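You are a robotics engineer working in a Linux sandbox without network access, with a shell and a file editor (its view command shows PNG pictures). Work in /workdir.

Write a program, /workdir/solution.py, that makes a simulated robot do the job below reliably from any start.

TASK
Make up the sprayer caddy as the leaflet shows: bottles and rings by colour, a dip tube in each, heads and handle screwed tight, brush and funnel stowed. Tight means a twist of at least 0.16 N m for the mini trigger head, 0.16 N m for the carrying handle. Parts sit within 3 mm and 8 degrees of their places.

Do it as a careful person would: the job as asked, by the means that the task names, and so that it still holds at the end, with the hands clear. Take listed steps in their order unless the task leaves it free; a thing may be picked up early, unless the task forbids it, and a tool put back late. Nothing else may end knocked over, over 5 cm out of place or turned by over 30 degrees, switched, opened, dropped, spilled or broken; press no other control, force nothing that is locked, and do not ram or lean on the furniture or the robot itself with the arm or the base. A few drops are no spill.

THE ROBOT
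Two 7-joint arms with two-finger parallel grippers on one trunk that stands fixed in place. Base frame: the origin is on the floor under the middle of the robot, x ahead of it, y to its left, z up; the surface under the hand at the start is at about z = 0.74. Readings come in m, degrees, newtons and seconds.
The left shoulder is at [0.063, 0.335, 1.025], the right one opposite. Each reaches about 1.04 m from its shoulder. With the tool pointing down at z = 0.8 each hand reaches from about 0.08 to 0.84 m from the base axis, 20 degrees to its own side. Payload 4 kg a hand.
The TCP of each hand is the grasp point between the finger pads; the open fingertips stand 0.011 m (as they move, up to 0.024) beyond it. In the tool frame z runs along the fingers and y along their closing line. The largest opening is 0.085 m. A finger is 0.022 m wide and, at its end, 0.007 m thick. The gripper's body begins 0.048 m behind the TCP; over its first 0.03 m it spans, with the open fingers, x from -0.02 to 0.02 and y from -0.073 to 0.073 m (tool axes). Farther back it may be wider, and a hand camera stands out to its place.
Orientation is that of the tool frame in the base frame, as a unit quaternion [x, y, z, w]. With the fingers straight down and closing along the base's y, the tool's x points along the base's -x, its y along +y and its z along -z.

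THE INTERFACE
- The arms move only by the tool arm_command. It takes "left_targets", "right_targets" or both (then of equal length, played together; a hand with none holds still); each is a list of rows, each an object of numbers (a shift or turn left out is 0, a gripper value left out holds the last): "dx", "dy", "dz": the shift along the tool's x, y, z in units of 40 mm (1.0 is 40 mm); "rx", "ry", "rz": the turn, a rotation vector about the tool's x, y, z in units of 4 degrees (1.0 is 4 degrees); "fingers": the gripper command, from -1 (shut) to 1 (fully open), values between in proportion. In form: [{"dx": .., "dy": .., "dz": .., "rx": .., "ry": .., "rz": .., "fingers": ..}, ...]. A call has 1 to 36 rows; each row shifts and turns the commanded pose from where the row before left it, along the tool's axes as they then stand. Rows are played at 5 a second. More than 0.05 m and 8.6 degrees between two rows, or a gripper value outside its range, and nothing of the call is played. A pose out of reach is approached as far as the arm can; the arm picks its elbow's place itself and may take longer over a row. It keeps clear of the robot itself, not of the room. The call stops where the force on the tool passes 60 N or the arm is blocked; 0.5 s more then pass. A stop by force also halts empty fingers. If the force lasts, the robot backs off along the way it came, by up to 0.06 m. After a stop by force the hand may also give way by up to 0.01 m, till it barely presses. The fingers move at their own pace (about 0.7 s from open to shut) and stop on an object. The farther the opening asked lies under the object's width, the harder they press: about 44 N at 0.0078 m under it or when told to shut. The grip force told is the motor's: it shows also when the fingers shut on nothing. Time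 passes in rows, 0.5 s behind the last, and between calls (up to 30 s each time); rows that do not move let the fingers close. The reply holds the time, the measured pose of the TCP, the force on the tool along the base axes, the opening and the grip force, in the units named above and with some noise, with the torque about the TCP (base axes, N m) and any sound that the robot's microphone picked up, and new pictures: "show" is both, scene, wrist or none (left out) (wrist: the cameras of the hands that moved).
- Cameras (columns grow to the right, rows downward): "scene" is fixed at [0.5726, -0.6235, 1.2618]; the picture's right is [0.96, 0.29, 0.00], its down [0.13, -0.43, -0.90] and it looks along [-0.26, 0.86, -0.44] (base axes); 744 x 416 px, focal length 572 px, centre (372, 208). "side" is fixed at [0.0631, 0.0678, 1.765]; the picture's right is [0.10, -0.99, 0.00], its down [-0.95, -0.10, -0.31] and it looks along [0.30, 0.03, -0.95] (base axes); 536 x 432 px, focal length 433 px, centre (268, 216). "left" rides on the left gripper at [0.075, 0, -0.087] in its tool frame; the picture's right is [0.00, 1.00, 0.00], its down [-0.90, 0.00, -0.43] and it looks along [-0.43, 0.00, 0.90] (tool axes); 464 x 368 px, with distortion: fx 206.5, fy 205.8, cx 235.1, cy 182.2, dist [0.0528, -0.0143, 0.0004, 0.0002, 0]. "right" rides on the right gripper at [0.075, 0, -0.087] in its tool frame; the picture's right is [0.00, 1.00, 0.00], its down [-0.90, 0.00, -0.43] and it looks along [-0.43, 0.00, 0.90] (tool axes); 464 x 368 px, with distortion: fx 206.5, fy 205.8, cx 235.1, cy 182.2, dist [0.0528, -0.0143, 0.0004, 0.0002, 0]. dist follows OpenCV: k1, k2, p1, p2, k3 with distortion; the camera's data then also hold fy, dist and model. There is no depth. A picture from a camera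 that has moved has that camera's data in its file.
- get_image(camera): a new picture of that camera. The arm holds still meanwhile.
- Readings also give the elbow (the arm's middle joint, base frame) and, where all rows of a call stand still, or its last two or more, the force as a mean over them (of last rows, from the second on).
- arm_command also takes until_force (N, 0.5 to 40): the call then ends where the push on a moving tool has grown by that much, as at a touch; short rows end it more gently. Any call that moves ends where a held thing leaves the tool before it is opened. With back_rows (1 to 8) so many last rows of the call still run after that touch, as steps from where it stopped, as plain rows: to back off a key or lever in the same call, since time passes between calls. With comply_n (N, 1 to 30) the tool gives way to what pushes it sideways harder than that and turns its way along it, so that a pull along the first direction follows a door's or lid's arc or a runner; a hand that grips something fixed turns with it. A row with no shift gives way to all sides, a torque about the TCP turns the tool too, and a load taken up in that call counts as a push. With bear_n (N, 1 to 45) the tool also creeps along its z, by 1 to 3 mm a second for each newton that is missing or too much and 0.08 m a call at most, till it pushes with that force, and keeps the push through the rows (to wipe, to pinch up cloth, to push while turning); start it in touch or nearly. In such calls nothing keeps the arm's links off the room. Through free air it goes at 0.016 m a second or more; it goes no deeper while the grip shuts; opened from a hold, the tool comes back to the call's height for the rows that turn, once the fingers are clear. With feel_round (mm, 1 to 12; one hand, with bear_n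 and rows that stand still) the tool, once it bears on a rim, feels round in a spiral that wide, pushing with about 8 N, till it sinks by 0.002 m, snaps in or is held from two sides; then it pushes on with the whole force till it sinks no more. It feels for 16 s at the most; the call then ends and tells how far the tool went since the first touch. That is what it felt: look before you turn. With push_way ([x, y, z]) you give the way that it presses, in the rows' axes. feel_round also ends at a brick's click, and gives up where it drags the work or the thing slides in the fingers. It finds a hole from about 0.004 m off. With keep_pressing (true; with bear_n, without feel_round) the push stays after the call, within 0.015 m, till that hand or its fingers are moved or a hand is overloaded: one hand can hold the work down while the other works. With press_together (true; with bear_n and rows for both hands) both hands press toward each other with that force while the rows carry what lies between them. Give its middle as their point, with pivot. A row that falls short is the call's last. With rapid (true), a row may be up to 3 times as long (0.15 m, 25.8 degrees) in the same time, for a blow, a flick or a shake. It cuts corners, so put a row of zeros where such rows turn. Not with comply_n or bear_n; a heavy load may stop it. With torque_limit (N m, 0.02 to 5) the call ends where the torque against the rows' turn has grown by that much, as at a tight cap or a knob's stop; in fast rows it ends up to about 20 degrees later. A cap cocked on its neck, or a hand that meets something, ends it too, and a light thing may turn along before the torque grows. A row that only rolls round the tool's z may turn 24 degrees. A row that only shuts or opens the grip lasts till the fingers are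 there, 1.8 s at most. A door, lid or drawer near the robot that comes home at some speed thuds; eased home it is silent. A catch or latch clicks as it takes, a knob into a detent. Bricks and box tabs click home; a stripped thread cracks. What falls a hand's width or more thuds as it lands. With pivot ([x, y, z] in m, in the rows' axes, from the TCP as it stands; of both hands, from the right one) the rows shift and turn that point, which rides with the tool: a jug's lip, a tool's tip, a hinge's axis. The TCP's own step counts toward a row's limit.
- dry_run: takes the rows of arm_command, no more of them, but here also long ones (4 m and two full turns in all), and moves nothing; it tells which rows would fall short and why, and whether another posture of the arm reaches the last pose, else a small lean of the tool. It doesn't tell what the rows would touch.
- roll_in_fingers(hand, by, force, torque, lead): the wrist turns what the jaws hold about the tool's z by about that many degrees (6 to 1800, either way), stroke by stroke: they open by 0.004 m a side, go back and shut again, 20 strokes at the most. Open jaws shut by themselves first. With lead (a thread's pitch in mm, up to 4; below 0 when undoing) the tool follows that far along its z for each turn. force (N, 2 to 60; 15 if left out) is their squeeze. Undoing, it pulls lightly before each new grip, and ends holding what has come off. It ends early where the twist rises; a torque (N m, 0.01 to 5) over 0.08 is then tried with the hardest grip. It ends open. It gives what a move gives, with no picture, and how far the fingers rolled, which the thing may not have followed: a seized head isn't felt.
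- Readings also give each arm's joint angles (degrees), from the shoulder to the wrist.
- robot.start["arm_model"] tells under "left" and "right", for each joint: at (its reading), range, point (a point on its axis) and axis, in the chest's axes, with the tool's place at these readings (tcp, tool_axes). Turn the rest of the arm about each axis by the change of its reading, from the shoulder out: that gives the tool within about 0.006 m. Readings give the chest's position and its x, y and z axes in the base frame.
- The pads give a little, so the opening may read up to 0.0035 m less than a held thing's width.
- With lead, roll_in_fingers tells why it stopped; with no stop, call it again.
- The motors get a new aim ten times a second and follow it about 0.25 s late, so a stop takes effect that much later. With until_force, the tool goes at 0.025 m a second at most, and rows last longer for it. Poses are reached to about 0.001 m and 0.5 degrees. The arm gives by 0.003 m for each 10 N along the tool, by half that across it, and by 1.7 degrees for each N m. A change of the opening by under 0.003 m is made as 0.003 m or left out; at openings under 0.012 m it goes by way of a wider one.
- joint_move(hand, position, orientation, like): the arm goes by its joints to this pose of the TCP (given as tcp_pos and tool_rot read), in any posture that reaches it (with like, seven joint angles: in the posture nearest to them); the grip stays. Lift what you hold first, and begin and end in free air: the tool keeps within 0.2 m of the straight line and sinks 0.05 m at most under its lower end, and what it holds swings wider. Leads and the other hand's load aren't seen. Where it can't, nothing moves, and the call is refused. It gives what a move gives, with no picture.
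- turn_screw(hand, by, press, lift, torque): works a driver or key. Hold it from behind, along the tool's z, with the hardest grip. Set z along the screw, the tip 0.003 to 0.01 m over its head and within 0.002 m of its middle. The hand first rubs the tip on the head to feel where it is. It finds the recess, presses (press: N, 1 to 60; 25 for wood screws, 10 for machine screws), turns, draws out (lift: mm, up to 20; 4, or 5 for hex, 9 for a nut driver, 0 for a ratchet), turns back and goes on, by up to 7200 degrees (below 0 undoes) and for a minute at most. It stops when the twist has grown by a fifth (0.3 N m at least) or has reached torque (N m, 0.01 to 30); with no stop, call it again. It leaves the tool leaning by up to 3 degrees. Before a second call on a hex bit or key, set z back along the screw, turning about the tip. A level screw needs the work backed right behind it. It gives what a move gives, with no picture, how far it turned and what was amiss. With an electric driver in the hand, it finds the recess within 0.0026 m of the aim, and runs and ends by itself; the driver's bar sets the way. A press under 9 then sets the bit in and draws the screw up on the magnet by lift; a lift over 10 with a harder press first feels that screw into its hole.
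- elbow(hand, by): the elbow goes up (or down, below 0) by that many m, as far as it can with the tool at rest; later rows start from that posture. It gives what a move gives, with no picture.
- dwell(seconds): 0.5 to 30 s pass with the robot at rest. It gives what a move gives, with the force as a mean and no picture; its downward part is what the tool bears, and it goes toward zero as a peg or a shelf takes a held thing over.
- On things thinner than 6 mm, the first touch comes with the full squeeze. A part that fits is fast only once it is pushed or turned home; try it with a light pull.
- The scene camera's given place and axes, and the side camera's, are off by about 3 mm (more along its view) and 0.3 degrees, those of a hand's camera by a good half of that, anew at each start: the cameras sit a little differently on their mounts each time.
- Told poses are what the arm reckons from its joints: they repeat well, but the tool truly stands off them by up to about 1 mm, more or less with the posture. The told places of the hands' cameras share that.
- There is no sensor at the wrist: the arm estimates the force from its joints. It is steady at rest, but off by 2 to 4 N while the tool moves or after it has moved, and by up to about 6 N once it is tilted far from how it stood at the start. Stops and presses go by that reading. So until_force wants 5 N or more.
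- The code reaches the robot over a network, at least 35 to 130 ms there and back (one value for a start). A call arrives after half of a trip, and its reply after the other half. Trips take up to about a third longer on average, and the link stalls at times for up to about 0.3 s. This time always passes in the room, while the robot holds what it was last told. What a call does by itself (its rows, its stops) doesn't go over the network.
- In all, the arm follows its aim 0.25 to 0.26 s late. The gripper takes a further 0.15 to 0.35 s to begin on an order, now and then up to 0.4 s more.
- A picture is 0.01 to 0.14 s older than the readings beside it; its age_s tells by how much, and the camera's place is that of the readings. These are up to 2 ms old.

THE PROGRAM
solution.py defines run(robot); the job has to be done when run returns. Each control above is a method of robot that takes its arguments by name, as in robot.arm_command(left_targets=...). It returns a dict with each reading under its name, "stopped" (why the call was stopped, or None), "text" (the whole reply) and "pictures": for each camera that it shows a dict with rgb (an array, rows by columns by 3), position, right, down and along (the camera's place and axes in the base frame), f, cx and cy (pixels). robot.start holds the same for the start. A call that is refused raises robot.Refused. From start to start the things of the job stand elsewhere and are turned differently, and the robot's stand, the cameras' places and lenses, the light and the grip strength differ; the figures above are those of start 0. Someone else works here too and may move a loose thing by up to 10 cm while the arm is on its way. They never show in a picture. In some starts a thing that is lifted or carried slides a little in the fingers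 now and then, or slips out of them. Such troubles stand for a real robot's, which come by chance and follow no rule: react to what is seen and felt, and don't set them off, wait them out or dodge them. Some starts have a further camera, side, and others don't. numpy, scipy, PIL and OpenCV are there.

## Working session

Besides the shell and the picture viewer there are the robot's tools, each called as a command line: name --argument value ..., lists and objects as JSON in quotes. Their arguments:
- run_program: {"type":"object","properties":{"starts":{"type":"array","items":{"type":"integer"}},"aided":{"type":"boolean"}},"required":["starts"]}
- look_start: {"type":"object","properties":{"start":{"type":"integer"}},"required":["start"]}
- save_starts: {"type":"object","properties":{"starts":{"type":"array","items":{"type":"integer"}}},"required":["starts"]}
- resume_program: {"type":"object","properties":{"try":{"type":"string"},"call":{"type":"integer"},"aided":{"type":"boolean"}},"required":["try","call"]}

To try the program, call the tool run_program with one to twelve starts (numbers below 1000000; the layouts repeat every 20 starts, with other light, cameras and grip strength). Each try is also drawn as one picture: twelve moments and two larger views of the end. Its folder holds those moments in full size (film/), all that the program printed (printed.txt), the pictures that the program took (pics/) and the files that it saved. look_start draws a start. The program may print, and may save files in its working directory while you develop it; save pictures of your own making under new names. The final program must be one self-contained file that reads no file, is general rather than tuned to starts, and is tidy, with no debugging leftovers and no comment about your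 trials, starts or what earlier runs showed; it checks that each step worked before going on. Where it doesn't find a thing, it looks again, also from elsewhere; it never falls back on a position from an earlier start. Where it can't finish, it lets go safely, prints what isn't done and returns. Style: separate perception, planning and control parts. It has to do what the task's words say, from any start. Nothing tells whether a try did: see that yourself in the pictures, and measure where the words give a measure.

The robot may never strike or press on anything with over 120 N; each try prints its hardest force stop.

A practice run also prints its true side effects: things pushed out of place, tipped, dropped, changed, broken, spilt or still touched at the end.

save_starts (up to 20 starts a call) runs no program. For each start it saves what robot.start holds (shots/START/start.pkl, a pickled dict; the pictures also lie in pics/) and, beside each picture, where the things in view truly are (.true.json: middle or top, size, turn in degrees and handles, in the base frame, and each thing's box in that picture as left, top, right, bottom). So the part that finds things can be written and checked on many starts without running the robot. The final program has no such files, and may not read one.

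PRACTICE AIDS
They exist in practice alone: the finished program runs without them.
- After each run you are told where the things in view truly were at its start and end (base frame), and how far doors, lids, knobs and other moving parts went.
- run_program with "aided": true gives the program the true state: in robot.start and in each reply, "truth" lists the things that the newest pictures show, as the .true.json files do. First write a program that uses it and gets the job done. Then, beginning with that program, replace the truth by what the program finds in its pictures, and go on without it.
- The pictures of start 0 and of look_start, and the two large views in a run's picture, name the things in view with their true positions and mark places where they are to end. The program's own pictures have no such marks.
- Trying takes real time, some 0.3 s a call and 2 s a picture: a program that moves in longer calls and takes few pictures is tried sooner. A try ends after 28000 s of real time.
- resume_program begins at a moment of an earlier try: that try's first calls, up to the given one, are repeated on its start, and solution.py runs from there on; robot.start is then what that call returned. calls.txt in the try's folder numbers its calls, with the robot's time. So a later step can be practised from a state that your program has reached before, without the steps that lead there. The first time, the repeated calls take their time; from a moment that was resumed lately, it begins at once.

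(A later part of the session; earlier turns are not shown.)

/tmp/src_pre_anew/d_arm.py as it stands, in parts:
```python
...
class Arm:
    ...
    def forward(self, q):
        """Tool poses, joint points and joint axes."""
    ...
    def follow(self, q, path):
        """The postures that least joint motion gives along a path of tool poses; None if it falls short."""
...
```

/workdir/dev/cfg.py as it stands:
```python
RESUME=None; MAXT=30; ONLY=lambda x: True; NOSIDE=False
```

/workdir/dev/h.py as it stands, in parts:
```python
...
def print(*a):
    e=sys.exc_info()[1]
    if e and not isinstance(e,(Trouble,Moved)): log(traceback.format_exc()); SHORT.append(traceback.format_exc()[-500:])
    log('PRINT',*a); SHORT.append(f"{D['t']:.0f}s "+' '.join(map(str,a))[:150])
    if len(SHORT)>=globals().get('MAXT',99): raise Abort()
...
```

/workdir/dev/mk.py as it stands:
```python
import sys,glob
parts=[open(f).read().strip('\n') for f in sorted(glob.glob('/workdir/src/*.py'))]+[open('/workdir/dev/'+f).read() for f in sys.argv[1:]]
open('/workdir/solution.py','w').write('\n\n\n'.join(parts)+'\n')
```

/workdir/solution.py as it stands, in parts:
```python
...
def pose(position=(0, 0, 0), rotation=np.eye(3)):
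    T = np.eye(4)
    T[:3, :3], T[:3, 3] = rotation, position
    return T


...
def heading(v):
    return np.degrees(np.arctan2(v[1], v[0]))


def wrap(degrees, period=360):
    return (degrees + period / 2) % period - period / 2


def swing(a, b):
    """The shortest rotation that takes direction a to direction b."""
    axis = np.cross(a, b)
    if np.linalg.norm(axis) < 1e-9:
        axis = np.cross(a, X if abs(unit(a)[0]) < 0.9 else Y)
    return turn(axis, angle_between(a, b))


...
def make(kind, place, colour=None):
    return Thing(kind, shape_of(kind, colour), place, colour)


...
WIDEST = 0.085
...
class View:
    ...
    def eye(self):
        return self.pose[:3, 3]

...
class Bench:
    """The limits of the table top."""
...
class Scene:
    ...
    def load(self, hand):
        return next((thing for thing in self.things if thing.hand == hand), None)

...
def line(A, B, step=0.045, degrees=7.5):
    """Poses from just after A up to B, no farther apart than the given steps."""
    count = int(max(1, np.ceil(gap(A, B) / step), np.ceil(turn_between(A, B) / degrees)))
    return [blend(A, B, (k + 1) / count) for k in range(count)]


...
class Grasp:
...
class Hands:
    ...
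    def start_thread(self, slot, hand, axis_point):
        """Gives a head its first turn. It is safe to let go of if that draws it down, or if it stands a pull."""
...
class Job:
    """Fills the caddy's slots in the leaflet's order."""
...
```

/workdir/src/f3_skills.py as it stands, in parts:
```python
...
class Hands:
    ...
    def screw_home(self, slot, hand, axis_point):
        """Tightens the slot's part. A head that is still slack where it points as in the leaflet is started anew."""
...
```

```bash
cd /workdir && python3 dev/mk.py && sed -n 84,98p src/d_arm.py && cat > dev/t90.py <<'E'
import sys,pickle,numpy as np
sys.path.insert(0,'/workdir')
import solution as S
from solution import *
cp=pickle.load(open('/workdir/runs/033_start57/cp/%s'%sorted(__import__('os').listdir('/workdir/runs/033_start57/cp'),key=lambda s:int(s[:-4]))[12],'rb'))
class R:
    class Refused(Exception): pass
    def __init__(s,hand,q,lates):
        s.start=dict(cp['start']); s.hand=hand; s.q=np.array(q,float); s.lates=list(lates); s.theta=0; s.open=.018; s.n=0; s.on=True; s.t=0
    def rd(s,bear=0):
        r=dict(s.start); h=s.hand; T=s.T
        r[h+'_tcp_pos']=T[:3,3].tolist(); r[h+'_tool_rot']=Rotation.from_matrix(T[:3,:3]).as_quat().tolist(); r[h+'_joint angles']=s.q.tolist()
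        end=720+28*s.lates[0]; tw=np.clip((s.theta-end+22)/22*.35,0,.9)*(s.open<.03)
        r[h+'_torque']=[0,0,tw+np.random.randn()*.07]; r[h+'_force']=[0,0,bear]; r[h+'_opening']=s.open; r[h+'_grasp_force']=26*(s.open<.03); r['stopped']=None
        return r
    def arm_command(s,**k):
        rows=k[s.hand+'_targets']; s.n+=1; s.t+=.7+.2*len(rows); th0=s.theta
        for r in rows:
            if 'fingers' in r:
                o=(r['fingers']+1)/2*WIDEST; s.open=max(.018,o)
                if o>.03 and s.theta<45: print('RELEASED AT',s.theta)
                continue
            d=np.array([r.get(a,0) for a in('dx','dy','dz')])*.04; v=np.array([r.get(a,0) for a in('rx','ry','rz')])*4
            assert np.linalg.norm(v)<=8.6 and np.linalg.norm(d)<.05
            if 'until_force' in k and s.T[2,3]<=s.z0: break
            N=s.T@pose(d,Rotation.from_rotvec(np.radians(v)).as_matrix()); 
            if s.open<.03: s.theta+=wrap(heading(s.T[:3,0])-heading(N[:3,0]))
            s.T=N; q=s.arm.follow(s.q,[N]); assert q is not None; s.q=q[-1]
        if th0>=0>s.theta: s.lates.pop(0)
        if '-v' in sys.argv: print(len(rows),f'th {s.theta:.0f} z {s.T[2,3]:.4f} q7 {s.q[6]:.0f} open {s.open:.3f}',{a:b for a,b in k.items() if 'targets' not in a})
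        return s.rd(k.get('bear_n',0))
for lates,q7 in (([0],-110),([1,0],-110),([1,1,1,0],0),([1]*9,60),([1,0],130)):
    r=R('left',[25,42,-15,75,12,64,q7],lates); j=Job(r); r.arm=j.body.arms['left']
    T=r.arm.forward(r.q); T=T[0] if isinstance(T,tuple) else T; T=np.array(T).reshape(-1,4,4)[-1]
    goal=pose([.54,.055,.896],swing(T[:3,2],-Z)@T[:3,:3]); r.q=r.arm.follow(r.q,line(T,goal,.01))[-1]; r.T=goal; r.z0=.896
    j.body.readings=r.rd(); j.body.aims['left']=goal
    j.scene.bench=Bench(cp['wall'],cp.get('edge')); j.scene.things=[make(k,P,c) for k,P,c,h in cp['things']]
    slot=[s for s in j.scene.slots if s.kind=='head'][0]; j.hands.grasp=Grasp(np.eye(4),.018,0,True); ax=goal[:3,3]
    j.hands.start_thread(slot,'left',ax); j.hands.screw_home(slot,'left',ax); print(lates,'->',round(slot.wound),round(r.theta),r.lates,'calls',r.n,'t',round(r.t),'z',r.T[2,3].round(4))
E
python3 dev/t90.py
```

```text
    def follow(self, q, path):
        """The postures that least joint motion gives along a path of tool poses; None if it falls short."""
        postures, q = [], np.array([q], float)
        for goal in path:
            for _ in range(3):
                error, _, inverse = self._linearise(q, goal[None])
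                q = q + np.degrees(inverse[0] @ error[0])
            if np.linalg.norm(error) > 4 * MM:
                return None
            postures.append(q[0])
        return np.array(postures)

    def margin(self, q):
        return np.minimum(q - self.LOW, self.HIGH - q).min(axis=-1)

[0] -> 726 726 [0] calls 32 t 69 z 0.8939
[1, 0] -> 726 726 [0] calls 88 t 198 z 0.8938
[1, 1, 1, 0] -> 726 726 [0] calls 238 t 521 z 0.8935
[1, 1, 1, 1, 1, 1, 1, 1, 1] -> 754 754 [1, 1, 1] calls 386 t 865 z 0.8929
RELEASED AT 29.999999999999943
[1, 0] -> 730 730 [0] calls 94 t 207 z 0.8938
```

```bash
cd /workdir && python3 dev/mk.py cfg.py h.py && python3 -c "import solution"
```

```text
(no output)
```

run_program --starts '[61,62,63,64,65,66,67,68,69,70,71,72]'

```text
start 61: the program ran to its end; ended at 2696 s after 1392 calls; force stops 0; side effects: none; picture: runs/037_start61/film.png
truly, at the start (base frame, m): sprayer caddy middle [0.535, 0.205, 0.765], turned -66.0 degrees; blue square bottle middle [0.407, 0.527, 0.79], turned -144.0 degrees; blue neck ring middle [0.362, 0.214, 0.744], turned 90.0 degrees; dip tube middle [0.595, -0.113, 0.799], turned 91.0 degrees; red square bottle middle [0.412, 0.404, 0.79], turned -36.0 degrees; red neck ring middle [0.322, 0.347, 0.744], turned 127.0 degrees; dip tube middle [0.559, -0.113, 0.799], turned 91.0 degrees; yellow square bottle middle [0.551, 0.377, 0.79], turned -96.0 degrees; yellow neck ring middle [0.379, 0.137, 0.744], turned 1.0 degrees; dip tube middle [0.523, -0.114, 0.799], turned 91.0 degrees; green square bottle middle [0.53, 0.461, 0.79], turned 33.0 degrees; green neck ring middle [0.34, 0.286, 0.744], turned -32.0 degrees; dip tube middle [0.487, -0.114, 0.799], turned 91.0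 degrees; neck brush middle [0.447, -0.115, 0.798], turned 91.0 degrees; mini funnel middle [0.397, -0.115, 0.78], turned 91.0 degrees; mini trigger head middle [0.536, -0.004, 0.753], turned -53.0 degrees
truly, at the end (base frame, m): sprayer caddy middle [0.538, 0.203, 0.765], turned -69.0 degrees; blue square bottle middle [0.567, 0.267, 0.796], turned -161.0 degrees; blue neck ring middle [0.567, 0.267, 0.828], turned 103.0 degrees; dip tube middle [0.567, 0.267, 0.812], turned 119.0 degrees; red square bottle middle [0.603, 0.174, 0.796], turned -70.0 degrees; red neck ring middle [0.603, 0.174, 0.828], turned 95.0 degrees; dip tube middle [0.602, 0.174, 0.812], turned 111.0 degrees; yellow square bottle middle [0.473, 0.231, 0.796], turned -160.0 degrees; yellow neck ring middle [0.473, 0.23, 0.828], turned 20.0 degrees; dip tube middle [0.473, 0.23, 0.812], turned 123.0 degrees; green square bottle middle [0.51, 0.138, 0.796], turned 19.0 degrees; green neck ring middle [0.51, 0.138, 0.828], turned -45.0 degrees; neck brush middle [0.599, 0.227, 0.796], turned -179.0 degrees; mini funnel middle [0.479, 0.18, 0.778], turned 129.0 degrees; mini trigger head middle [0.469, 0.24, 0.859], turned -66.0 degrees; mini trigger head middle [0.506, 0.147, 0.859], turned -66.0 degrees
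2316s Trouble: no free route for the left hand.
2331s Trouble: the handle slipped out of the left hand.
2388s Trouble: the handle slipped out of the left hand.
2696s The caddy is made up. 
sim 2696 cpu 157 real 7496 calls 1392 mem 196

start 62: the program ran to its end; ended at 2301 s after 1219 calls; force stops 0; side effects: none; picture: runs/037_start62/film.png
truly, at the start (base frame, m): sprayer caddy middle [0.566, 0.142, 0.765], turned -79.0 degrees; blue square bottle middle [0.4, 0.456, 0.79], turned 164.0 degrees; blue neck ring middle [0.391, 0.126, 0.744], turned -143.0 degrees; dip tube middle [0.631, -0.158, 0.799], turned 88.0 degrees; red square bottle middle [0.41, 0.189, 0.79], turned 13.0 degrees; red neck ring middle [0.368, 0.352, 0.744], turned 9.0 degrees; dip tube middle [0.595, -0.156, 0.799], turned 88.0 degrees; yellow square bottle middle [0.507, 0.294, 0.79], turned -71.0 degrees; yellow neck ring middle [0.34, 0.062, 0.744], turned -150.0 degrees; dip tube middle [0.559, -0.155, 0.799], turned 88.0 degrees; green square bottle middle [0.491, 0.405, 0.79], turned 136.0 degrees; green neck ring middle [0.34, 0.19, 0.744], turned -21.0 degrees; dip tube middle [0.523, -0.154, 0.799], turned 88.0 degrees; neck brush middle [0.483, -0.153, 0.798], turned 88.0 degrees; mini funnel middle [0.395, -0.143, 0.772], turned -2.0 degrees; mini trigger head middle [0.62, -0.037, 0.761], turned -113.0 degrees
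truly, at the end (base frame, m): sprayer caddy middle [0.572, 0.145, 0.765], turned -82.0 degrees; blue square bottle middle [0.615, 0.201, 0.796], turned 95.0 degrees; blue neck ring middle [0.615, 0.201, 0.828], turned -137.0 degrees; dip tube middle [0.615, 0.201, 0.812], turned 109.0 degrees; red square bottle middle [0.629, 0.102, 0.796], turned 5.0 degrees; red neck ring middle [0.629, 0.103, 0.828], turned -28.0 degrees; dip tube middle [0.628, 0.103, 0.812], turned 108.0 degrees; yellow square bottle middle [0.516, 0.188, 0.796], turned -85.0 degrees; yellow neck ring middle [0.516, 0.188, 0.828], turned -127.0 degrees; dip tube middle [0.516, 0.188, 0.812], turned 86.0 degrees; green square bottle middle [0.529, 0.089, 0.796], turned 96.0 degrees; green neck ring middle [0.53, 0.09, 0.828], turned -47.0 degrees; dip tube middle [0.529, 0.09, 0.812], turned 108.0 degrees; neck brush middle [0.638, 0.154, 0.796], turned 142.0 degrees; mini funnel middle [0.509, 0.137, 0.778], turned -69.0 degrees; mini trigger head middle [0.515, 0.198, 0.859], turned -81.0 degrees
2100s Not where it was: funnel.
2131s Not where it was: funnel.
2145s Not where it was: funnel.
2165s Not where it was: funnel.
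2300s The caddy is made up. 
sim 2300 cpu 151 real 5902 calls 1219 mem 186

start 63: the program ran to its end; ended at 2146 s after 1131 calls; force stops 0; side effects: none; picture: runs/037_start63/film.png
truly, at the start (base frame, m): sprayer caddy middle [0.525, 0.15, 0.765], turned -90.0 degrees; blue square bottle middle [0.379, 0.448, 0.79], turned -163.0 degrees; blue neck ring middle [0.334, 0.164, 0.744], turned -132.0 degrees; dip tube middle [0.597, -0.115, 0.799], turned 93.0 degrees; red square bottle middle [0.432, 0.345, 0.79], turned -41.0 degrees; red neck ring middle [0.364, 0.309, 0.744], turned -98.0 degrees; dip tube middle [0.561, -0.117, 0.799], turned 93.0 degrees; yellow square bottle middle [0.577, 0.319, 0.79], turned 59.0 degrees; yellow neck ring middle [0.319, 0.101, 0.744], turned 50.0 degrees; dip tube middle [0.525, -0.118, 0.799], turned 93.0 degrees; green square bottle middle [0.527, 0.403, 0.79], turned 39.0 degrees; green neck ring middle [0.421, 0.277, 0.744], turned -74.0 degrees; dip tube middle [0.489, -0.12, 0.799], turned 93.0 degrees; neck brush middle [0.449, -0.122, 0.798], turned 93.0 degrees; mini funnel middle [0.368, -0.1, 0.774], turned 167.0 degrees; mini trigger head middle [0.65, -0.02, 0.752], turned 47.0 degrees
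truly, at the end (base frame, m): sprayer caddy middle [0.529, 0.15, 0.765], turned -91.0 degrees; blue square bottle middle [0.58, 0.199, 0.796], turned 177.0 degrees; blue neck ring middle [0.579, 0.199, 0.828], turned -103.0 degrees; dip tube middle [0.579, 0.199, 0.812], turned 100.0 degrees; red square bottle middle [0.578, 0.099, 0.796], turned -93.0 degrees; red neck ring middle [0.578, 0.099, 0.828], turned -126.0 degrees; dip tube middle [0.578, 0.099, 0.812], turned -157.0 degrees; yellow square bottle middle [0.48, 0.2, 0.796], turned -3.0 degrees; yellow neck ring middle [0.48, 0.2, 0.828], turned 33.0 degrees; dip tube middle [0.48, 0.2, 0.812], turned 113.0 degrees; green square bottle middle [0.478, 0.101, 0.796], turned -2.0 degrees; green neck ring middle [0.478, 0.102, 0.828], turned -91.0 degrees; dip tube middle [0.478, 0.1, 0.812], turned 164.0 degrees; neck brush middle [0.595, 0.149, 0.796], turned 130.0 degrees; mini funnel middle [0.465, 0.15, 0.778], turned -148.0 degrees; mini trigger head middle [0.579, 0.209, 0.859], turned -88.0 degrees
2029s Not where it was: funnel.
2146s The caddy is made up. 
sim 2146 cpu 132 real 6048 calls 1131 mem 191

start 64: the program ran to its end; ended at 2266 s after 1207 calls; force stops 0; side effects: none; picture: runs/037_start64/film.png
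truly, at the start (base frame, m): sprayer caddy middle [0.552, 0.173, 0.765], turned 88.0 degrees; blue square bottle middle [0.425, 0.49, 0.79], turned -106.0 degrees; blue neck ring middle [0.316, 0.135, 0.744], turned -168.0 degrees; dip tube middle [0.66, -0.09, 0.799], turned 93.0 degrees; red square bottle middle [0.357, 0.236, 0.79], turned -179.0 degrees; red neck ring middle [0.331, 0.348, 0.744], turned -17.0 degrees; dip tube middle [0.624, -0.092, 0.799], turned 93.0 degrees; yellow square bottle middle [0.551, 0.315, 0.79], turned -62.0 degrees; yellow neck ring middle [0.418, 0.087, 0.744], turned -91.0 degrees; dip tube middle [0.588, -0.094, 0.799], turned 93.0 degrees; green square bottle middle [0.435, 0.305, 0.79], turned 164.0 degrees; green neck ring middle [0.399, 0.395, 0.744], turned 67.0 degrees; dip tube middle [0.552, -0.097, 0.799], turned 93.0 degrees; neck brush middle [0.512, -0.099, 0.798], turned 93.0 degrees; mini funnel middle [0.462, -0.102, 0.78], turned 93.0 degrees; mini trigger head middle [0.649, 0.021, 0.752], turned 86.0 degrees
truly, at the end (base frame, m): sprayer caddy middle [0.556, 0.174, 0.765], turned 87.0 degrees; blue square bottle middle [0.504, 0.127, 0.796], turned 174.0 degrees; blue neck ring middle [0.504, 0.127, 0.828], turned 174.0 degrees; dip tube middle [0.504, 0.127, 0.812], turned 112.0 degrees; red square bottle middle [0.509, 0.226, 0.796], turned 174.0 degrees; red neck ring middle [0.509, 0.226, 0.828], turned -43.0 degrees; dip tube middle [0.51, 0.227, 0.812], turned 120.0 degrees; yellow square bottle middle [0.604, 0.121, 0.796], turned -96.0 degrees; yellow neck ring middle [0.604, 0.122, 0.828], turned -78.0 degrees; dip tube middle [0.603, 0.121, 0.812], turned 113.0 degrees; green square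 bottle middle [0.609, 0.221, 0.796], turned 174.0 degrees; green neck ring middle [0.609, 0.221, 0.828], turned 46.0 degrees; dip tube middle [0.609, 0.221, 0.812], turned 127.0 degrees; neck brush middle [0.491, 0.177, 0.796], turned -52.0 degrees; mini funnel middle [0.62, 0.17, 0.778], turned 123.0 degrees; mini trigger head middle [0.503, 0.116, 0.859], turned 88.0 degrees
1642s Not where it was: head.
2266s The caddy is made up. 
sim 2266 cpu 130 real 6246 calls 1207 mem 188

start 65: the program ran to its end; ended at 1596 s after 922 calls; force stops 0; side effects: none; picture: runs/037_start65/film.png
truly, at the start (base frame, m): sprayer caddy middle [0.538, 0.087, 0.765], turned -91.0 degrees; blue square bottle middle [0.454, 0.432, 0.79], turned 125.0 degrees; blue neck ring middle [0.41, 0.159, 0.744], turned 76.0 degrees; dip tube middle [0.61, -0.195, 0.799], turned 90.0 degrees; red square bottle middle [0.433, 0.268, 0.79], turned -62.0 degrees; red neck ring middle [0.483, 0.335, 0.744], turned 93.0 degrees; dip tube middle [0.574, -0.195, 0.799], turned 90.0 degrees; yellow square bottle middle [0.51, 0.224, 0.79], turned -113.0 degrees; yellow neck ring middle [0.393, 0.078, 0.744], turned 62.0 degrees; dip tube middle [0.538, -0.195, 0.799], turned 90.0 degrees; green square bottle middle [0.534, 0.404, 0.79], turned -50.0 degrees; green neck ring middle [0.337, 0.228, 0.744], turned 165.0 degrees; dip tube middle [0.502, -0.195, 0.799], turned 90.0 degrees; neck brush middle [0.462, -0.195, 0.798], turned 90.0 degrees; mini funnel middle [0.358, -0.232, 0.772], turned 94.0 degrees; mini trigger head middle [0.63, -0.101, 0.752], turned -171.0 degrees
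truly, at the end (base frame, m): sprayer caddy middle [0.541, 0.088, 0.765], turned -93.0 degrees; blue square bottle middle [0.594, 0.135, 0.796], turned 84.0 degrees; blue neck ring middle [0.594, 0.135, 0.828], turned 80.0 degrees; dip tube middle [0.595, 0.135, 0.812], turned 67.0 degrees; red square bottle middle [0.588, 0.035, 0.796], turned -96.0 degrees; red neck ring middle [0.589, 0.036, 0.828], turned 55.0 degrees; dip tube middle [0.589, 0.036, 0.812], turned 108.0 degrees; yellow square bottle middle [0.494, 0.141, 0.796], turned -95.0 degrees; yellow neck ring middle [0.494, 0.141, 0.828], turned 89.0 degrees; dip tube middle [0.494, 0.141, 0.812], turned 66.0 degrees; green square bottle middle [0.488, 0.041, 0.796], turned -96.0 degrees; green neck ring middle [0.488, 0.041, 0.828], turned 141.0 degrees; dip tube middle [0.489, 0.042, 0.812], turned 84.0 degrees; neck brush middle [0.607, 0.084, 0.796], turned 130.0 degrees; mini funnel middle [0.477, 0.092, 0.778], turned 123.0 degrees; mini trigger head middle [0.494, 0.151, 0.859], turned -88.0 degrees
299s Not where it was: head.
1596s The caddy is made up. 
sim 1596 cpu 126 real 3951 calls 922 mem 192

start 66: the program ran to its end; ended at 2341 s after 1270 calls; force stops 0; side effects: none; picture: runs/037_start66/film.png
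truly, at the start (base frame, m): sprayer caddy middle [0.475, 0.1, 0.765], turned -90.0 degrees; blue square bottle middle [0.33, 0.39, 0.79], turned 85.0 degrees; blue neck ring middle [0.268, 0.126, 0.744], turned -78.0 degrees; dip tube middle [0.57, -0.202, 0.799], turned 89.0 degrees; red square bottle middle [0.408, 0.299, 0.79], turned 140.0 degrees; red neck ring middle [0.272, 0.291, 0.744], turned -74.0 degrees; dip tube middle [0.534, -0.202, 0.799], turned 89.0 degrees; yellow square bottle middle [0.516, 0.235, 0.79], turned 120.0 degrees; yellow neck ring middle [0.34, 0.113, 0.744], turned 106.0 degrees; dip tube middle [0.498, -0.201, 0.799], turned 89.0 degrees; green square bottle middle [0.442, 0.396, 0.79], turned 36.0 degrees; green neck ring middle [0.333, 0.236, 0.744], turned 101.0 degrees; dip tube middle [0.462, -0.2, 0.799], turned 89.0 degrees; neck brush middle [0.422, -0.2, 0.798], turned 89.0 degrees; mini funnel middle [0.357, -0.154, 0.772], turned 11.0 degrees; mini trigger head middle [0.502, -0.031, 0.756], turned 161.0 degrees
truly, at the end (base frame, m): sprayer caddy middle [0.48, 0.099, 0.765], turned -91.0 degrees; blue square bottle middle [0.531, 0.148, 0.796], turned 86.0 degrees; blue neck ring middle [0.531, 0.148, 0.828], turned -146.0 degrees; dip tube middle [0.531, 0.148, 0.812], turned 64.0 degrees; red square bottle middle [0.529, 0.048, 0.796], turned 86.0 degrees; red neck ring middle [0.529, 0.048, 0.828], turned -126.0 degrees; dip tube middle [0.529, 0.048, 0.812], turned 118.0 degrees; yellow square bottle middle [0.431, 0.151, 0.796], turned 86.0 degrees; yellow neck ring middle [0.432, 0.151, 0.828], turned 100.0 degrees; dip tube middle [0.432, 0.151, 0.812], turned 116.0 degrees; green square bottle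 middle [0.429, 0.051, 0.796], turned -3.0 degrees; green neck ring middle [0.429, 0.05, 0.828], turned 83.0 degrees; dip tube middle [0.429, 0.051, 0.812], turned 102.0 degrees; neck brush middle [0.546, 0.098, 0.796], turned 128.0 degrees; mini funnel middle [0.416, 0.1, 0.778], turned 18.0 degrees; mini trigger head middle [0.429, 0.061, 0.859], turned -88.0 degrees
420s Trouble: the ring at the blue pocket does not go in.
2340s The caddy is made up. 
sim 2340 cpu 136 real 6429 calls 1270 mem 193

start 67: the program ran to its end; ended at 2547 s after 1428 calls; force stops 0; side effects: none; picture: runs/037_start67/film.png
truly, at the start (base frame, m): sprayer caddy middle [0.565, 0.143, 0.765], turned -110.0 degrees; blue square bottle middle [0.471, 0.411, 0.79], turned -144.0 degrees; blue neck ring middle [0.349, 0.148, 0.744], turned -94.0 degrees; dip tube middle [0.584, -0.208, 0.799], turned 89.0 degrees; red square bottle middle [0.425, 0.311, 0.79], turned 88.0 degrees; red neck ring middle [0.382, 0.232, 0.744], turned 4.0 degrees; dip tube middle [0.548, -0.208, 0.799], turned 89.0 degrees; yellow square bottle middle [0.506, 0.307, 0.79], turned 34.0 degrees; yellow neck ring middle [0.399, 0.059, 0.744], turned 34.0 degrees; dip tube middle [0.512, -0.207, 0.799], turned 89.0 degrees; green square bottle middle [0.542, 0.434, 0.79], turned 17.0 degrees; green neck ring middle [0.407, 0.126, 0.744], turned 169.0 degrees; dip tube middle [0.476, -0.207, 0.799], turned 89.0 degrees; neck brush middle [0.436, -0.207, 0.798], turned 89.0 degrees; mini funnel middle [0.389, -0.163, 0.772], turned -103.0 degrees; mini trigger head middle [0.63, -0.028, 0.756], turned 180.0 degrees
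truly, at the end (base frame, m): sprayer caddy middle [0.569, 0.142, 0.765], turned -111.0 degrees; blue square bottle middle [0.634, 0.171, 0.796], turned 157.0 degrees; blue neck ring middle [0.634, 0.171, 0.828], turned -72.0 degrees; dip tube middle [0.634, 0.171, 0.812], turned 123.0 degrees; red square bottle middle [0.599, 0.077, 0.796], turned 67.0 degrees; red neck ring middle [0.599, 0.077, 0.828], turned -34.0 degrees; dip tube middle [0.598, 0.078, 0.812], turned -142.0 degrees; yellow square bottle middle [0.54, 0.206, 0.796], turned -23.0 degrees; yellow neck ring middle [0.539, 0.206, 0.828], turned 64.0 degrees; dip tube middle [0.539, 0.206, 0.812], turned 115.0 degrees; green square bottle middle [0.505, 0.113, 0.796], turned -23.0 degrees; green neck ring middle [0.505, 0.112, 0.828], turned 149.0 degrees; dip tube middle [0.505, 0.112, 0.812], turned 29.0 degrees; neck brush middle [0.631, 0.119, 0.796], turned -55.0 degrees; mini funnel middle [0.51, 0.164, 0.778], turned -74.0 degrees; mini trigger head middle [0.602, 0.087, 0.859], turned -108.0 degrees
1072s Trouble: the head at the yellow pocket does not go in.
1136s Trouble: the head at the yellow pocket does not go in.
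1582s Not where it was: head.
1926s Trouble: no way to take and fit the head at the yellow pocket.
1955s Trouble: no way to take and fit the head at the yellow pocket.
2547s The caddy is made up. 
sim 2547 cpu 171 real 6641 calls 1428 mem 192

start 68: the program ran to its end; ended at 2257 s after 1149 calls; force stops 0; side effects: none; picture: runs/037_start68/film.png
truly, at the start (base frame, m): sprayer caddy middle [0.551, 0.098, 0.765], turned -149.0 degrees; blue square bottle middle [0.339, 0.358, 0.79], turned 120.0 degrees; blue neck ring middle [0.37, 0.115, 0.744], turned 108.0 degrees; dip tube middle [0.61, -0.195, 0.799], turned 90.0 degrees; red square bottle middle [0.489, 0.319, 0.79], turned -97.0 degrees; red neck ring middle [0.365, 0.285, 0.744], turned 121.0 degrees; dip tube middle [0.574, -0.195, 0.799], turned 90.0 degrees; yellow square bottle middle [0.496, 0.259, 0.79], turned 92.0 degrees; yellow neck ring middle [0.327, 0.056, 0.744], turned 94.0 degrees; dip tube middle [0.538, -0.195, 0.799], turned 90.0 degrees; green square bottle middle [0.463, 0.411, 0.79], turned 153.0 degrees; green neck ring middle [0.314, 0.21, 0.744], turned -77.0 degrees; dip tube middle [0.502, -0.195, 0.799], turned 90.0 degrees; neck brush middle [0.462, -0.195, 0.798], turned 90.0 degrees; mini funnel middle [0.412, -0.195, 0.78], turned 90.0 degrees; mini trigger head middle [0.666, -0.078, 0.752], turned -114.0 degrees
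truly, at the end (base frame, m): sprayer caddy middle [0.553, 0.099, 0.765], turned -152.0 degrees; blue square bottle middle [0.621, 0.079, 0.796], turned 116.0 degrees; blue neck ring middle [0.62, 0.079, 0.828], turned 114.0 degrees; dip tube middle [0.621, 0.079, 0.812], turned 115.0 degrees; red square bottle middle [0.533, 0.031, 0.796], turned -154.0 degrees; red neck ring middle [0.533, 0.032, 0.828], turned 79.0 degrees; dip tube middle [0.533, 0.032, 0.812], turned 131.0 degrees; yellow square bottle middle [0.573, 0.167, 0.796], turned 116.0 degrees; yellow neck ring middle [0.572, 0.167, 0.828], turned 126.0 degrees; dip tube middle [0.572, 0.167, 0.812], turned -36.0 degrees; green square bottle middle [0.485, 0.119, 0.796], turned 117.0 degrees; green neck ring middle [0.484, 0.119, 0.828], turned -112.0 degrees; dip tube middle [0.484, 0.119, 0.812], turned 123.0 degrees; neck brush middle [0.584, 0.041, 0.796], turned 74.0 degrees; mini funnel middle [0.522, 0.156, 0.778], turned 106.0 degrees; mini trigger head middle [0.629, 0.084, 0.859], turned -150.0 degrees
2257s The caddy is made up. 
sim 2257 cpu 124 real 5939 calls 1149 mem 191

start 69: the program ran to its end; ended at 2802 s after 1374 calls; force stops 0; side effects: none; picture: runs/037_start69/film.png
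truly, at the start (base frame, m): sprayer caddy middle [0.475, 0.1, 0.765], turned -90.0 degrees; blue square bottle middle [0.394, 0.321, 0.79], turned 71.0 degrees; blue neck ring middle [0.317, 0.143, 0.744], turned -61.0 degrees; dip tube middle [0.557, -0.211, 0.799], turned 91.0 degrees; red square bottle middle [0.393, 0.24, 0.79], turned 155.0 degrees; red neck ring middle [0.319, 0.327, 0.744], turned 129.0 degrees; dip tube middle [0.521, -0.211, 0.799], turned 91.0 degrees; yellow square bottle middle [0.477, 0.287, 0.79], turned 19.0 degrees; yellow neck ring middle [0.284, -0.005, 0.744], turned -99.0 degrees; dip tube middle [0.485, -0.212, 0.799], turned 91.0 degrees; green square bottle middle [0.358, 0.393, 0.79], turned 10.0 degrees; green neck ring middle [0.232, 0.123, 0.744], turned -33.0 degrees; dip tube middle [0.449, -0.212, 0.799], turned 91.0 degrees; neck brush middle [0.409, -0.213, 0.798], turned 91.0 degrees; mini funnel middle [0.32, -0.186, 0.772], turned -24.0 degrees; mini trigger head middle [0.576, -0.04, 0.752], turned 115.0 degrees
truly, at the end (base frame, m): sprayer caddy middle [0.482, 0.1, 0.765], turned -91.0 degrees; blue square bottle middle [0.532, 0.149, 0.796], turned 87.0 degrees; blue neck ring middle [0.532, 0.15, 0.828], turned -84.0 degrees; dip tube middle [0.533, 0.15, 0.812], turned 163.0 degrees; red square bottle middle [0.531, 0.05, 0.796], turned 177.0 degrees; red neck ring middle [0.532, 0.05, 0.828], turned 87.0 degrees; dip tube middle [0.531, 0.05, 0.812], turned 108.0 degrees; yellow square bottle middle [0.432, 0.15, 0.796], turned -3.0 degrees; yellow neck ring middle [0.432, 0.15, 0.828], turned -68.0 degrees; dip tube middle [0.432, 0.151, 0.812], turned 175.0 degrees; green square bottle middle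 [0.431, 0.05, 0.796], turned -93.0 degrees; green neck ring middle [0.431, 0.05, 0.828], turned -88.0 degrees; dip tube middle [0.431, 0.05, 0.812], turned 141.0 degrees; neck brush middle [0.547, 0.1, 0.796], turned 128.0 degrees; mini funnel middle [0.418, 0.101, 0.778], turned -38.0 degrees; mini trigger head middle [0.531, 0.16, 0.859], turned -85.0 degrees
2802s The caddy is made up. 
sim 2802 cpu 142 real 7777 calls 1374 mem 190

start 70: the program ran to its end; ended at 3693 s after 1756 calls; force stops 0; side effects: none; picture: runs/037_start70/film.png
truly, at the start (base frame, m): sprayer caddy middle [0.575, 0.1, 0.765], turned -90.0 degrees; blue square bottle middle [0.533, 0.426, 0.79], turned 89.0 degrees; blue neck ring middle [0.405, 0.065, 0.744], turned -57.0 degrees; dip tube middle [0.602, -0.188, 0.799], turned 90.0 degrees; red square bottle middle [0.446, 0.295, 0.79], turned 98.0 degrees; red neck ring middle [0.493, 0.366, 0.744], turned 179.0 degrees; dip tube middle [0.566, -0.188, 0.799], turned 90.0 degrees; yellow square bottle middle [0.594, 0.257, 0.79], turned -165.0 degrees; yellow neck ring middle [0.36, 0.13, 0.744], turned 27.0 degrees; dip tube middle [0.53, -0.188, 0.799], turned 90.0 degrees; green square bottle middle [0.605, 0.386, 0.79], turned 159.0 degrees; green neck ring middle [0.53, 0.266, 0.744], turned -19.0 degrees; dip tube middle [0.494, -0.187, 0.799], turned 90.0 degrees; neck brush middle [0.454, -0.187, 0.798], turned 90.0 degrees; mini funnel middle [0.404, -0.187, 0.78], turned 90.0 degrees; mini trigger head middle [0.638, -0.092, 0.764], turned -28.0 degrees
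truly, at the end (base frame, m): sprayer caddy middle [0.581, 0.102, 0.765], turned -92.0 degrees; blue square bottle middle [0.633, 0.15, 0.796], turned 85.0 degrees; blue neck ring middle [0.634, 0.15, 0.828], turned -35.0 degrees; dip tube middle [0.633, 0.15, 0.812], turned 124.0 degrees; red square bottle middle [0.629, 0.05, 0.796], turned 85.0 degrees; red neck ring middle [0.63, 0.05, 0.828], turned 136.0 degrees; dip tube middle [0.63, 0.05, 0.812], turned 102.0 degrees; yellow square bottle middle [0.533, 0.154, 0.796], turned 175.0 degrees; yellow neck ring middle [0.534, 0.154, 0.828], turned 9.0 degrees; dip tube middle [0.533, 0.154, 0.812], turned 140.0 degrees; green square bottle middle [0.529, 0.054, 0.796], turned 85.0 degrees; green neck ring middle [0.53, 0.054, 0.828], turned -47.0 degrees; dip tube middle [0.529, 0.054, 0.812], turned 154.0 degrees; neck brush middle [0.647, 0.099, 0.796], turned 133.0 degrees; mini funnel middle [0.517, 0.104, 0.778], turned 105.0 degrees; mini trigger head middle [0.53, 0.064, 0.859], turned -91.0 degrees
1333s Not where it was: head.
2270s Not where it was: head.
3693s The caddy is made up. 
sim 3693 cpu 159 real 10435 calls 1756 mem 191

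start 71: the program ran to its end; ended at 4297 s after 2061 calls; force stops 0; side effects: none; picture: runs/037_start71/film.png
truly, at the start (base frame, m): sprayer caddy middle [0.569, 0.109, 0.765], turned -89.0 degrees; blue square bottle middle [0.445, 0.375, 0.79], turned 66.0 degrees; blue neck ring middle [0.399, 0.111, 0.744], turned -164.0 degrees; dip tube middle [0.622, -0.192, 0.799], turned 86.0 degrees; red square bottle middle [0.516, 0.332, 0.79], turned 23.0 degrees; red neck ring middle [0.378, 0.253, 0.744], turned -152.0 degrees; dip tube middle [0.586, -0.189, 0.799], turned 86.0 degrees; yellow square bottle middle [0.681, 0.249, 0.79], turned -38.0 degrees; yellow neck ring middle [0.365, 0.001, 0.744], turned -165.0 degrees; dip tube middle [0.55, -0.187, 0.799], turned 86.0 degrees; green square bottle middle [0.586, 0.271, 0.79], turned 15.0 degrees; green neck ring middle [0.51, 0.265, 0.744], turned 123.0 degrees; dip tube middle [0.514, -0.184, 0.799], turned 86.0 degrees; neck brush middle [0.474, -0.182, 0.798], turned 86.0 degrees; mini funnel middle [0.403, -0.217, 0.772], turned 4.0 degrees; mini trigger head middle [0.663, -0.047, 0.752], turned -89.0 degrees
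truly, at the end (base frame, m): sprayer caddy middle [0.575, 0.11, 0.765], turned -93.0 degrees; blue square bottle middle [0.628, 0.157, 0.796], turned 87.0 degrees; blue neck ring middle [0.628, 0.156, 0.828], turned -151.0 degrees; dip tube middle [0.627, 0.157, 0.812], turned 110.0 degrees; red square bottle middle [0.622, 0.058, 0.796], turned -5.0 degrees; red neck ring middle [0.622, 0.058, 0.828], turned -149.0 degrees; dip tube middle [0.622, 0.057, 0.812], turned 90.0 degrees; yellow square bottle middle [0.527, 0.163, 0.796], turned -95.0 degrees; yellow neck ring middle [0.527, 0.162, 0.828], turned -145.0 degrees; dip tube middle [0.527, 0.162, 0.812], turned 131.0 degrees; green square bottle middle [0.523, 0.063, 0.796], turned -5.0 degrees; green neck ring middle [0.522, 0.063, 0.828], turned 86.0 degrees; dip tube middle [0.522, 0.063, 0.812], turned 152.0 degrees; neck brush middle [0.641, 0.107, 0.796], turned -30.0 degrees; mini funnel middle [0.511, 0.113, 0.778], turned 46.0 degrees; mini trigger head middle [0.528, 0.072, 0.858], turned -118.0 degrees
265s Trouble: the bottle at the blue pocket does not go in.
416s Trouble: the ring at the red pocket does not go in.
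4297s The caddy is made up. 
sim 4297 cpu 158 real 13120 calls 2061 mem 196

start 72: the program ran to its end; ended at 3075 s after 1519 calls; force stops 0; side effects: none; picture: runs/037_start72/film.png
truly, at the start (base frame, m): sprayer caddy middle [0.502, 0.089, 0.765], turned -96.0 degrees; blue square bottle middle [0.324, 0.333, 0.79], turned 4.0 degrees; blue neck ring middle [0.317, 0.118, 0.744], turned 150.0 degrees; dip tube middle [0.508, -0.202, 0.799], turned 93.0 degrees; red square bottle middle [0.381, 0.262, 0.79], turned 79.0 degrees; red neck ring middle [0.328, 0.182, 0.744], turned -3.0 degrees; dip tube middle [0.472, -0.204, 0.799], turned 93.0 degrees; yellow square bottle middle [0.487, 0.237, 0.79], turned -59.0 degrees; yellow neck ring middle [0.327, 0.039, 0.744], turned -138.0 degrees; dip tube middle [0.436, -0.205, 0.799], turned 93.0 degrees; green square bottle middle [0.433, 0.41, 0.79], turned 150.0 degrees; green neck ring middle [0.238, 0.037, 0.744], turned 60.0 degrees; dip tube middle [0.401, -0.207, 0.799], turned 93.0 degrees; neck brush middle [0.361, -0.209, 0.798], turned 93.0 degrees; mini funnel middle [0.311, -0.212, 0.78], turned 93.0 degrees; mini trigger head middle [0.579, -0.046, 0.752], turned 77.0 degrees
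truly, at the end (base frame, m): sprayer caddy middle [0.508, 0.093, 0.765], turned -100.0 degrees; blue square bottle middle [0.566, 0.133, 0.796], turned -13.0 degrees; blue neck ring middle [0.566, 0.132, 0.828], turned 129.0 degrees; dip tube middle [0.566, 0.132, 0.812], turned 63.0 degrees; red square bottle middle [0.549, 0.035, 0.796], turned 77.0 degrees; red neck ring middle [0.549, 0.035, 0.828], turned -38.0 degrees; dip tube middle [0.549, 0.035, 0.812], turned 100.0 degrees; yellow square bottle middle [0.468, 0.151, 0.796], turned -103.0 degrees; yellow neck ring middle [0.468, 0.151, 0.828], turned -157.0 degrees; dip tube middle [0.468, 0.15, 0.812], turned 58.0 degrees; green square bottle middle [0.45, 0.052, 0.796], turned 79.0 degrees; green neck ring middle [0.451, 0.053, 0.828], turned 22.0 degrees; dip tube middle [0.45, 0.053, 0.812], turned 111.0 degrees; neck brush middle [0.574, 0.081, 0.796], turned 120.0 degrees; mini funnel middle [0.445, 0.104, 0.778], turned 62.0 degrees; mini trigger head middle [0.468, 0.161, 0.859], turned -94.0 degrees
3075s The caddy is made up. 
sim 3075 cpu 140 real 8898 calls 1519 mem 191
```

```bash
cd /workdir && python3 dev/mk.py && for d in runs/037_*; do echo "== $d: $(grep -h ' tight \| slack ' $d/log.txt | awk '{printf "%s%s:%s ", ($4=="tight"?"T":"s"), ($5=="handle"?"H":""), $9}')"; done; grep -l "leant" runs/037_*/log.txt; grep -h "thud\|crack" runs/037_*/log.txt | cut -c1-200 | head
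```

```text
== runs/037_start61: T:721 s:729 s:730 T:721 s:730 s:730 s:729 s:729 s:730 s:730 T:745 T:721 TH:1084 
== runs/037_start62: s:730 s:730 T:721 s:730 s:729 s:730 T:721 T:721 T:717 TH:1084 
== runs/037_start63: T:715 s:730 T:742 s:730 s:729 T:720 s:729 T:719 TH:1079 
== runs/037_start64: s:730 T:721 s:730 s:729 s:730 T:721 T:721 s:730 T:721 TH:1084 
== runs/037_start65: T:717 T:717 T:717 T:721 TH:1080 
== runs/037_start66: T:721 T:717 s:730 s:730 s:730 T:721 s:730 s:729 s:729 T:720 TH:1080 
== runs/037_start67: s:730 T:717 s:729 s:730 T:721 s:730 T:742 T:721 TH:1081 
== runs/037_start68: s:730 s:730 s:730 T:717 s:729 s:730 T:721 T:721 T:721 TH:1084 
== runs/037_start69: s:730 s:729 s:730 s:729 T:717 T:717 s:730 s:730 s:730 s:730 T:721 T:717 TH:1084 
== runs/037_start70: s:730 s:730 s:730 s:730 T:721 T:720 s:730 s:730 s:730 s:730 T:721 s:729 s:730 s:729 s:729 s:730 s:730 T:753 TH:1081 
== runs/037_start71: s:730 s:729 s:729 s:730 s:729 s:730 T:749 s:730 s:729 s:730 s:729 s:729 s:730 T:745 s:729 s:730 s:728 s:730 s:729 s:730 T:753 s:731 T:717 TH:1084 
== runs/037_start72: s:730 T:717 T:717 s:729 s:729 s:729 T:716 s:729 s:730 s:730 s:729 s:730 s:730 T:745 TH:1089 
2331s c1189 u131    . arm_c l 4 {'until_force': 12.0} [0.6956 0.4209 0.8714] F [-2.4, -0.1, 0.5] Mz -0.04 w 0.0059 0.1 q [-7 58  0 44  3 82 51] heard: thud stopped in row 3 (left hand): the held thing
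2396s c1229 u136    . arm_c l 18  [0.406  0.4074 0.9494] F [-0.9, 1.0, 1.1] Mz 0.01 w 0.0851 0.0 q [-11  13   2 111  -1  56  14] heard: thud
```

```bash
cd /workdir && ls runs/037_start71 runs/037_start71/film | head -40; nproc; grep -h "  wind" runs/037_start71/log.txt | awk '$5>700{printf "%s:%s ", $5,$7} $5<0{print ""}' | cut -c1-220
```

```text
runs/037_start71:
calls.txt
cp
film
film.png
log.txt
ov
pics
printed.txt
solution.py
views.pkl

runs/037_start71/film:
00_0s.png
01_120s.png
02_298s.png
03_554s.png
04_765s.png
05_1167s.png
06_1734s.png
07_2136s.png
08_2626s.png
09_3201s.png
10_4045s.png
11_4297s.png
2
710.1:0.1 713.9:0.05 717.6:0.19 722.0:0.08 725.7:0.25 729.7:0.19 
709.5:0.27 713.9:0.26 717.3:0.24 721.6:0.3 725.5:0.19 729.4:0.19 
710.0:0.05 713.8:0.09 717.8:0.11 721.7:0.12 725.7:0.24 729.5:0.09 
709.6:0.04 713.6:0.19 717.8:0.07 721.7:-0.03 725.6:0.06 729.8:0.14 
709.8:0.07 713.7:0.13 717.7:0.09 721.7:0.28 725.8:0.23 729.4:0.17 

709.9:0.07 714.1:0.04 718.1:-0.01 722.0:0.04 726.1:0.04 729.8:0.21 
709.6:-0.09 713.6:-0.14 717.6:0.12 721.5:0.06 725.4:0.05 729.5:0.03 733.1:0.16 737.2:0.08 741.2:0.3 745.1:0.31 749.0:0.46 710.0:-0.04 713.9:-0.03 717.8:0.05 721.8:0.0 725.8:0.15 729.7:0.22 

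710.2:0.07 713.8:0.01 717.9:0.08 721.8:0.19 725.7:0.14 729.5:0.2 

709.8:0.04 713.5:0.11 717.7:0.07 721.6:0.0 725.6:0.12 729.6:0.15 

709.4:0.1 713.2:0.07 717.4:0.03 721.6:0.02 725.4:0.2 729.2:0.22 
709.0:-0.07 712.7:-0.03 716.8:-0.06 720.9:0.04 724.9:0.03 728.7:0.01 

710.2:-0.08 714.2:0.0 717.9:0.07 721.9:0.01 726.0:0.22 730.0:-0.02 
709.9:-0.01 713.6:0.04 717.6:-0.05 721.4:0.11 725.7:0.21 729.4:0.19 733.4:0.21 737.2:0.18 741.2:0.27 745.0:0.36 709.1:0.1 713.0:0.09 717.0:0.11 721.1:0.11 724.8:0.19 729.0:0.15 
700.1:-0.13 709.8:0.06 713.8:-0.04 717.8:0.09 721.8:0.0 725.8:0.08 729.6:0.1 

707.4:-0.11 711.5:-0.09 715.8:-0.06 719.4:0.03 723.8:0.04 727.6:0.06 

709.7:0.08 713.9:0.05 717.7:0.1 721.6:-0.04 725.9:0.02 729.5:0.1 
709.7:-0.04 713.7:0.01 717.6:0.07 721.6:0.06 725.7:0.0 729.5:0.08 

709.9:0.0 713.8:0.0 718.0:0.06 722.1:0.06 725.7:0.0 729.6:0.14 
709.3:0.13 713.4:0.03 717.4:-0.04 721.2:-0.01 725.5:0.09 729.3:0.25 733.0:0.17 737.0:0.2 741.1:0.25 744.6:0.17 748.8:0.31 752.8:0.35 704.8:0.0 714.6:0.22 718.9:0.11 722.6:0.13 726.7:0.07 730.6:0.1 

709.6:0.21 713.1:0.39 717.0:0.61 760.5:-0.12 940.4:-0.02 1020.0:0.08 1030.2:0.05 1040.2:0.01 1049.9:-0.04 1059.6:0.03 1069.7:0.1 1073.3:0.16 1077.6:0.2 1081.4:0.16 1083.9:1.04 
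```

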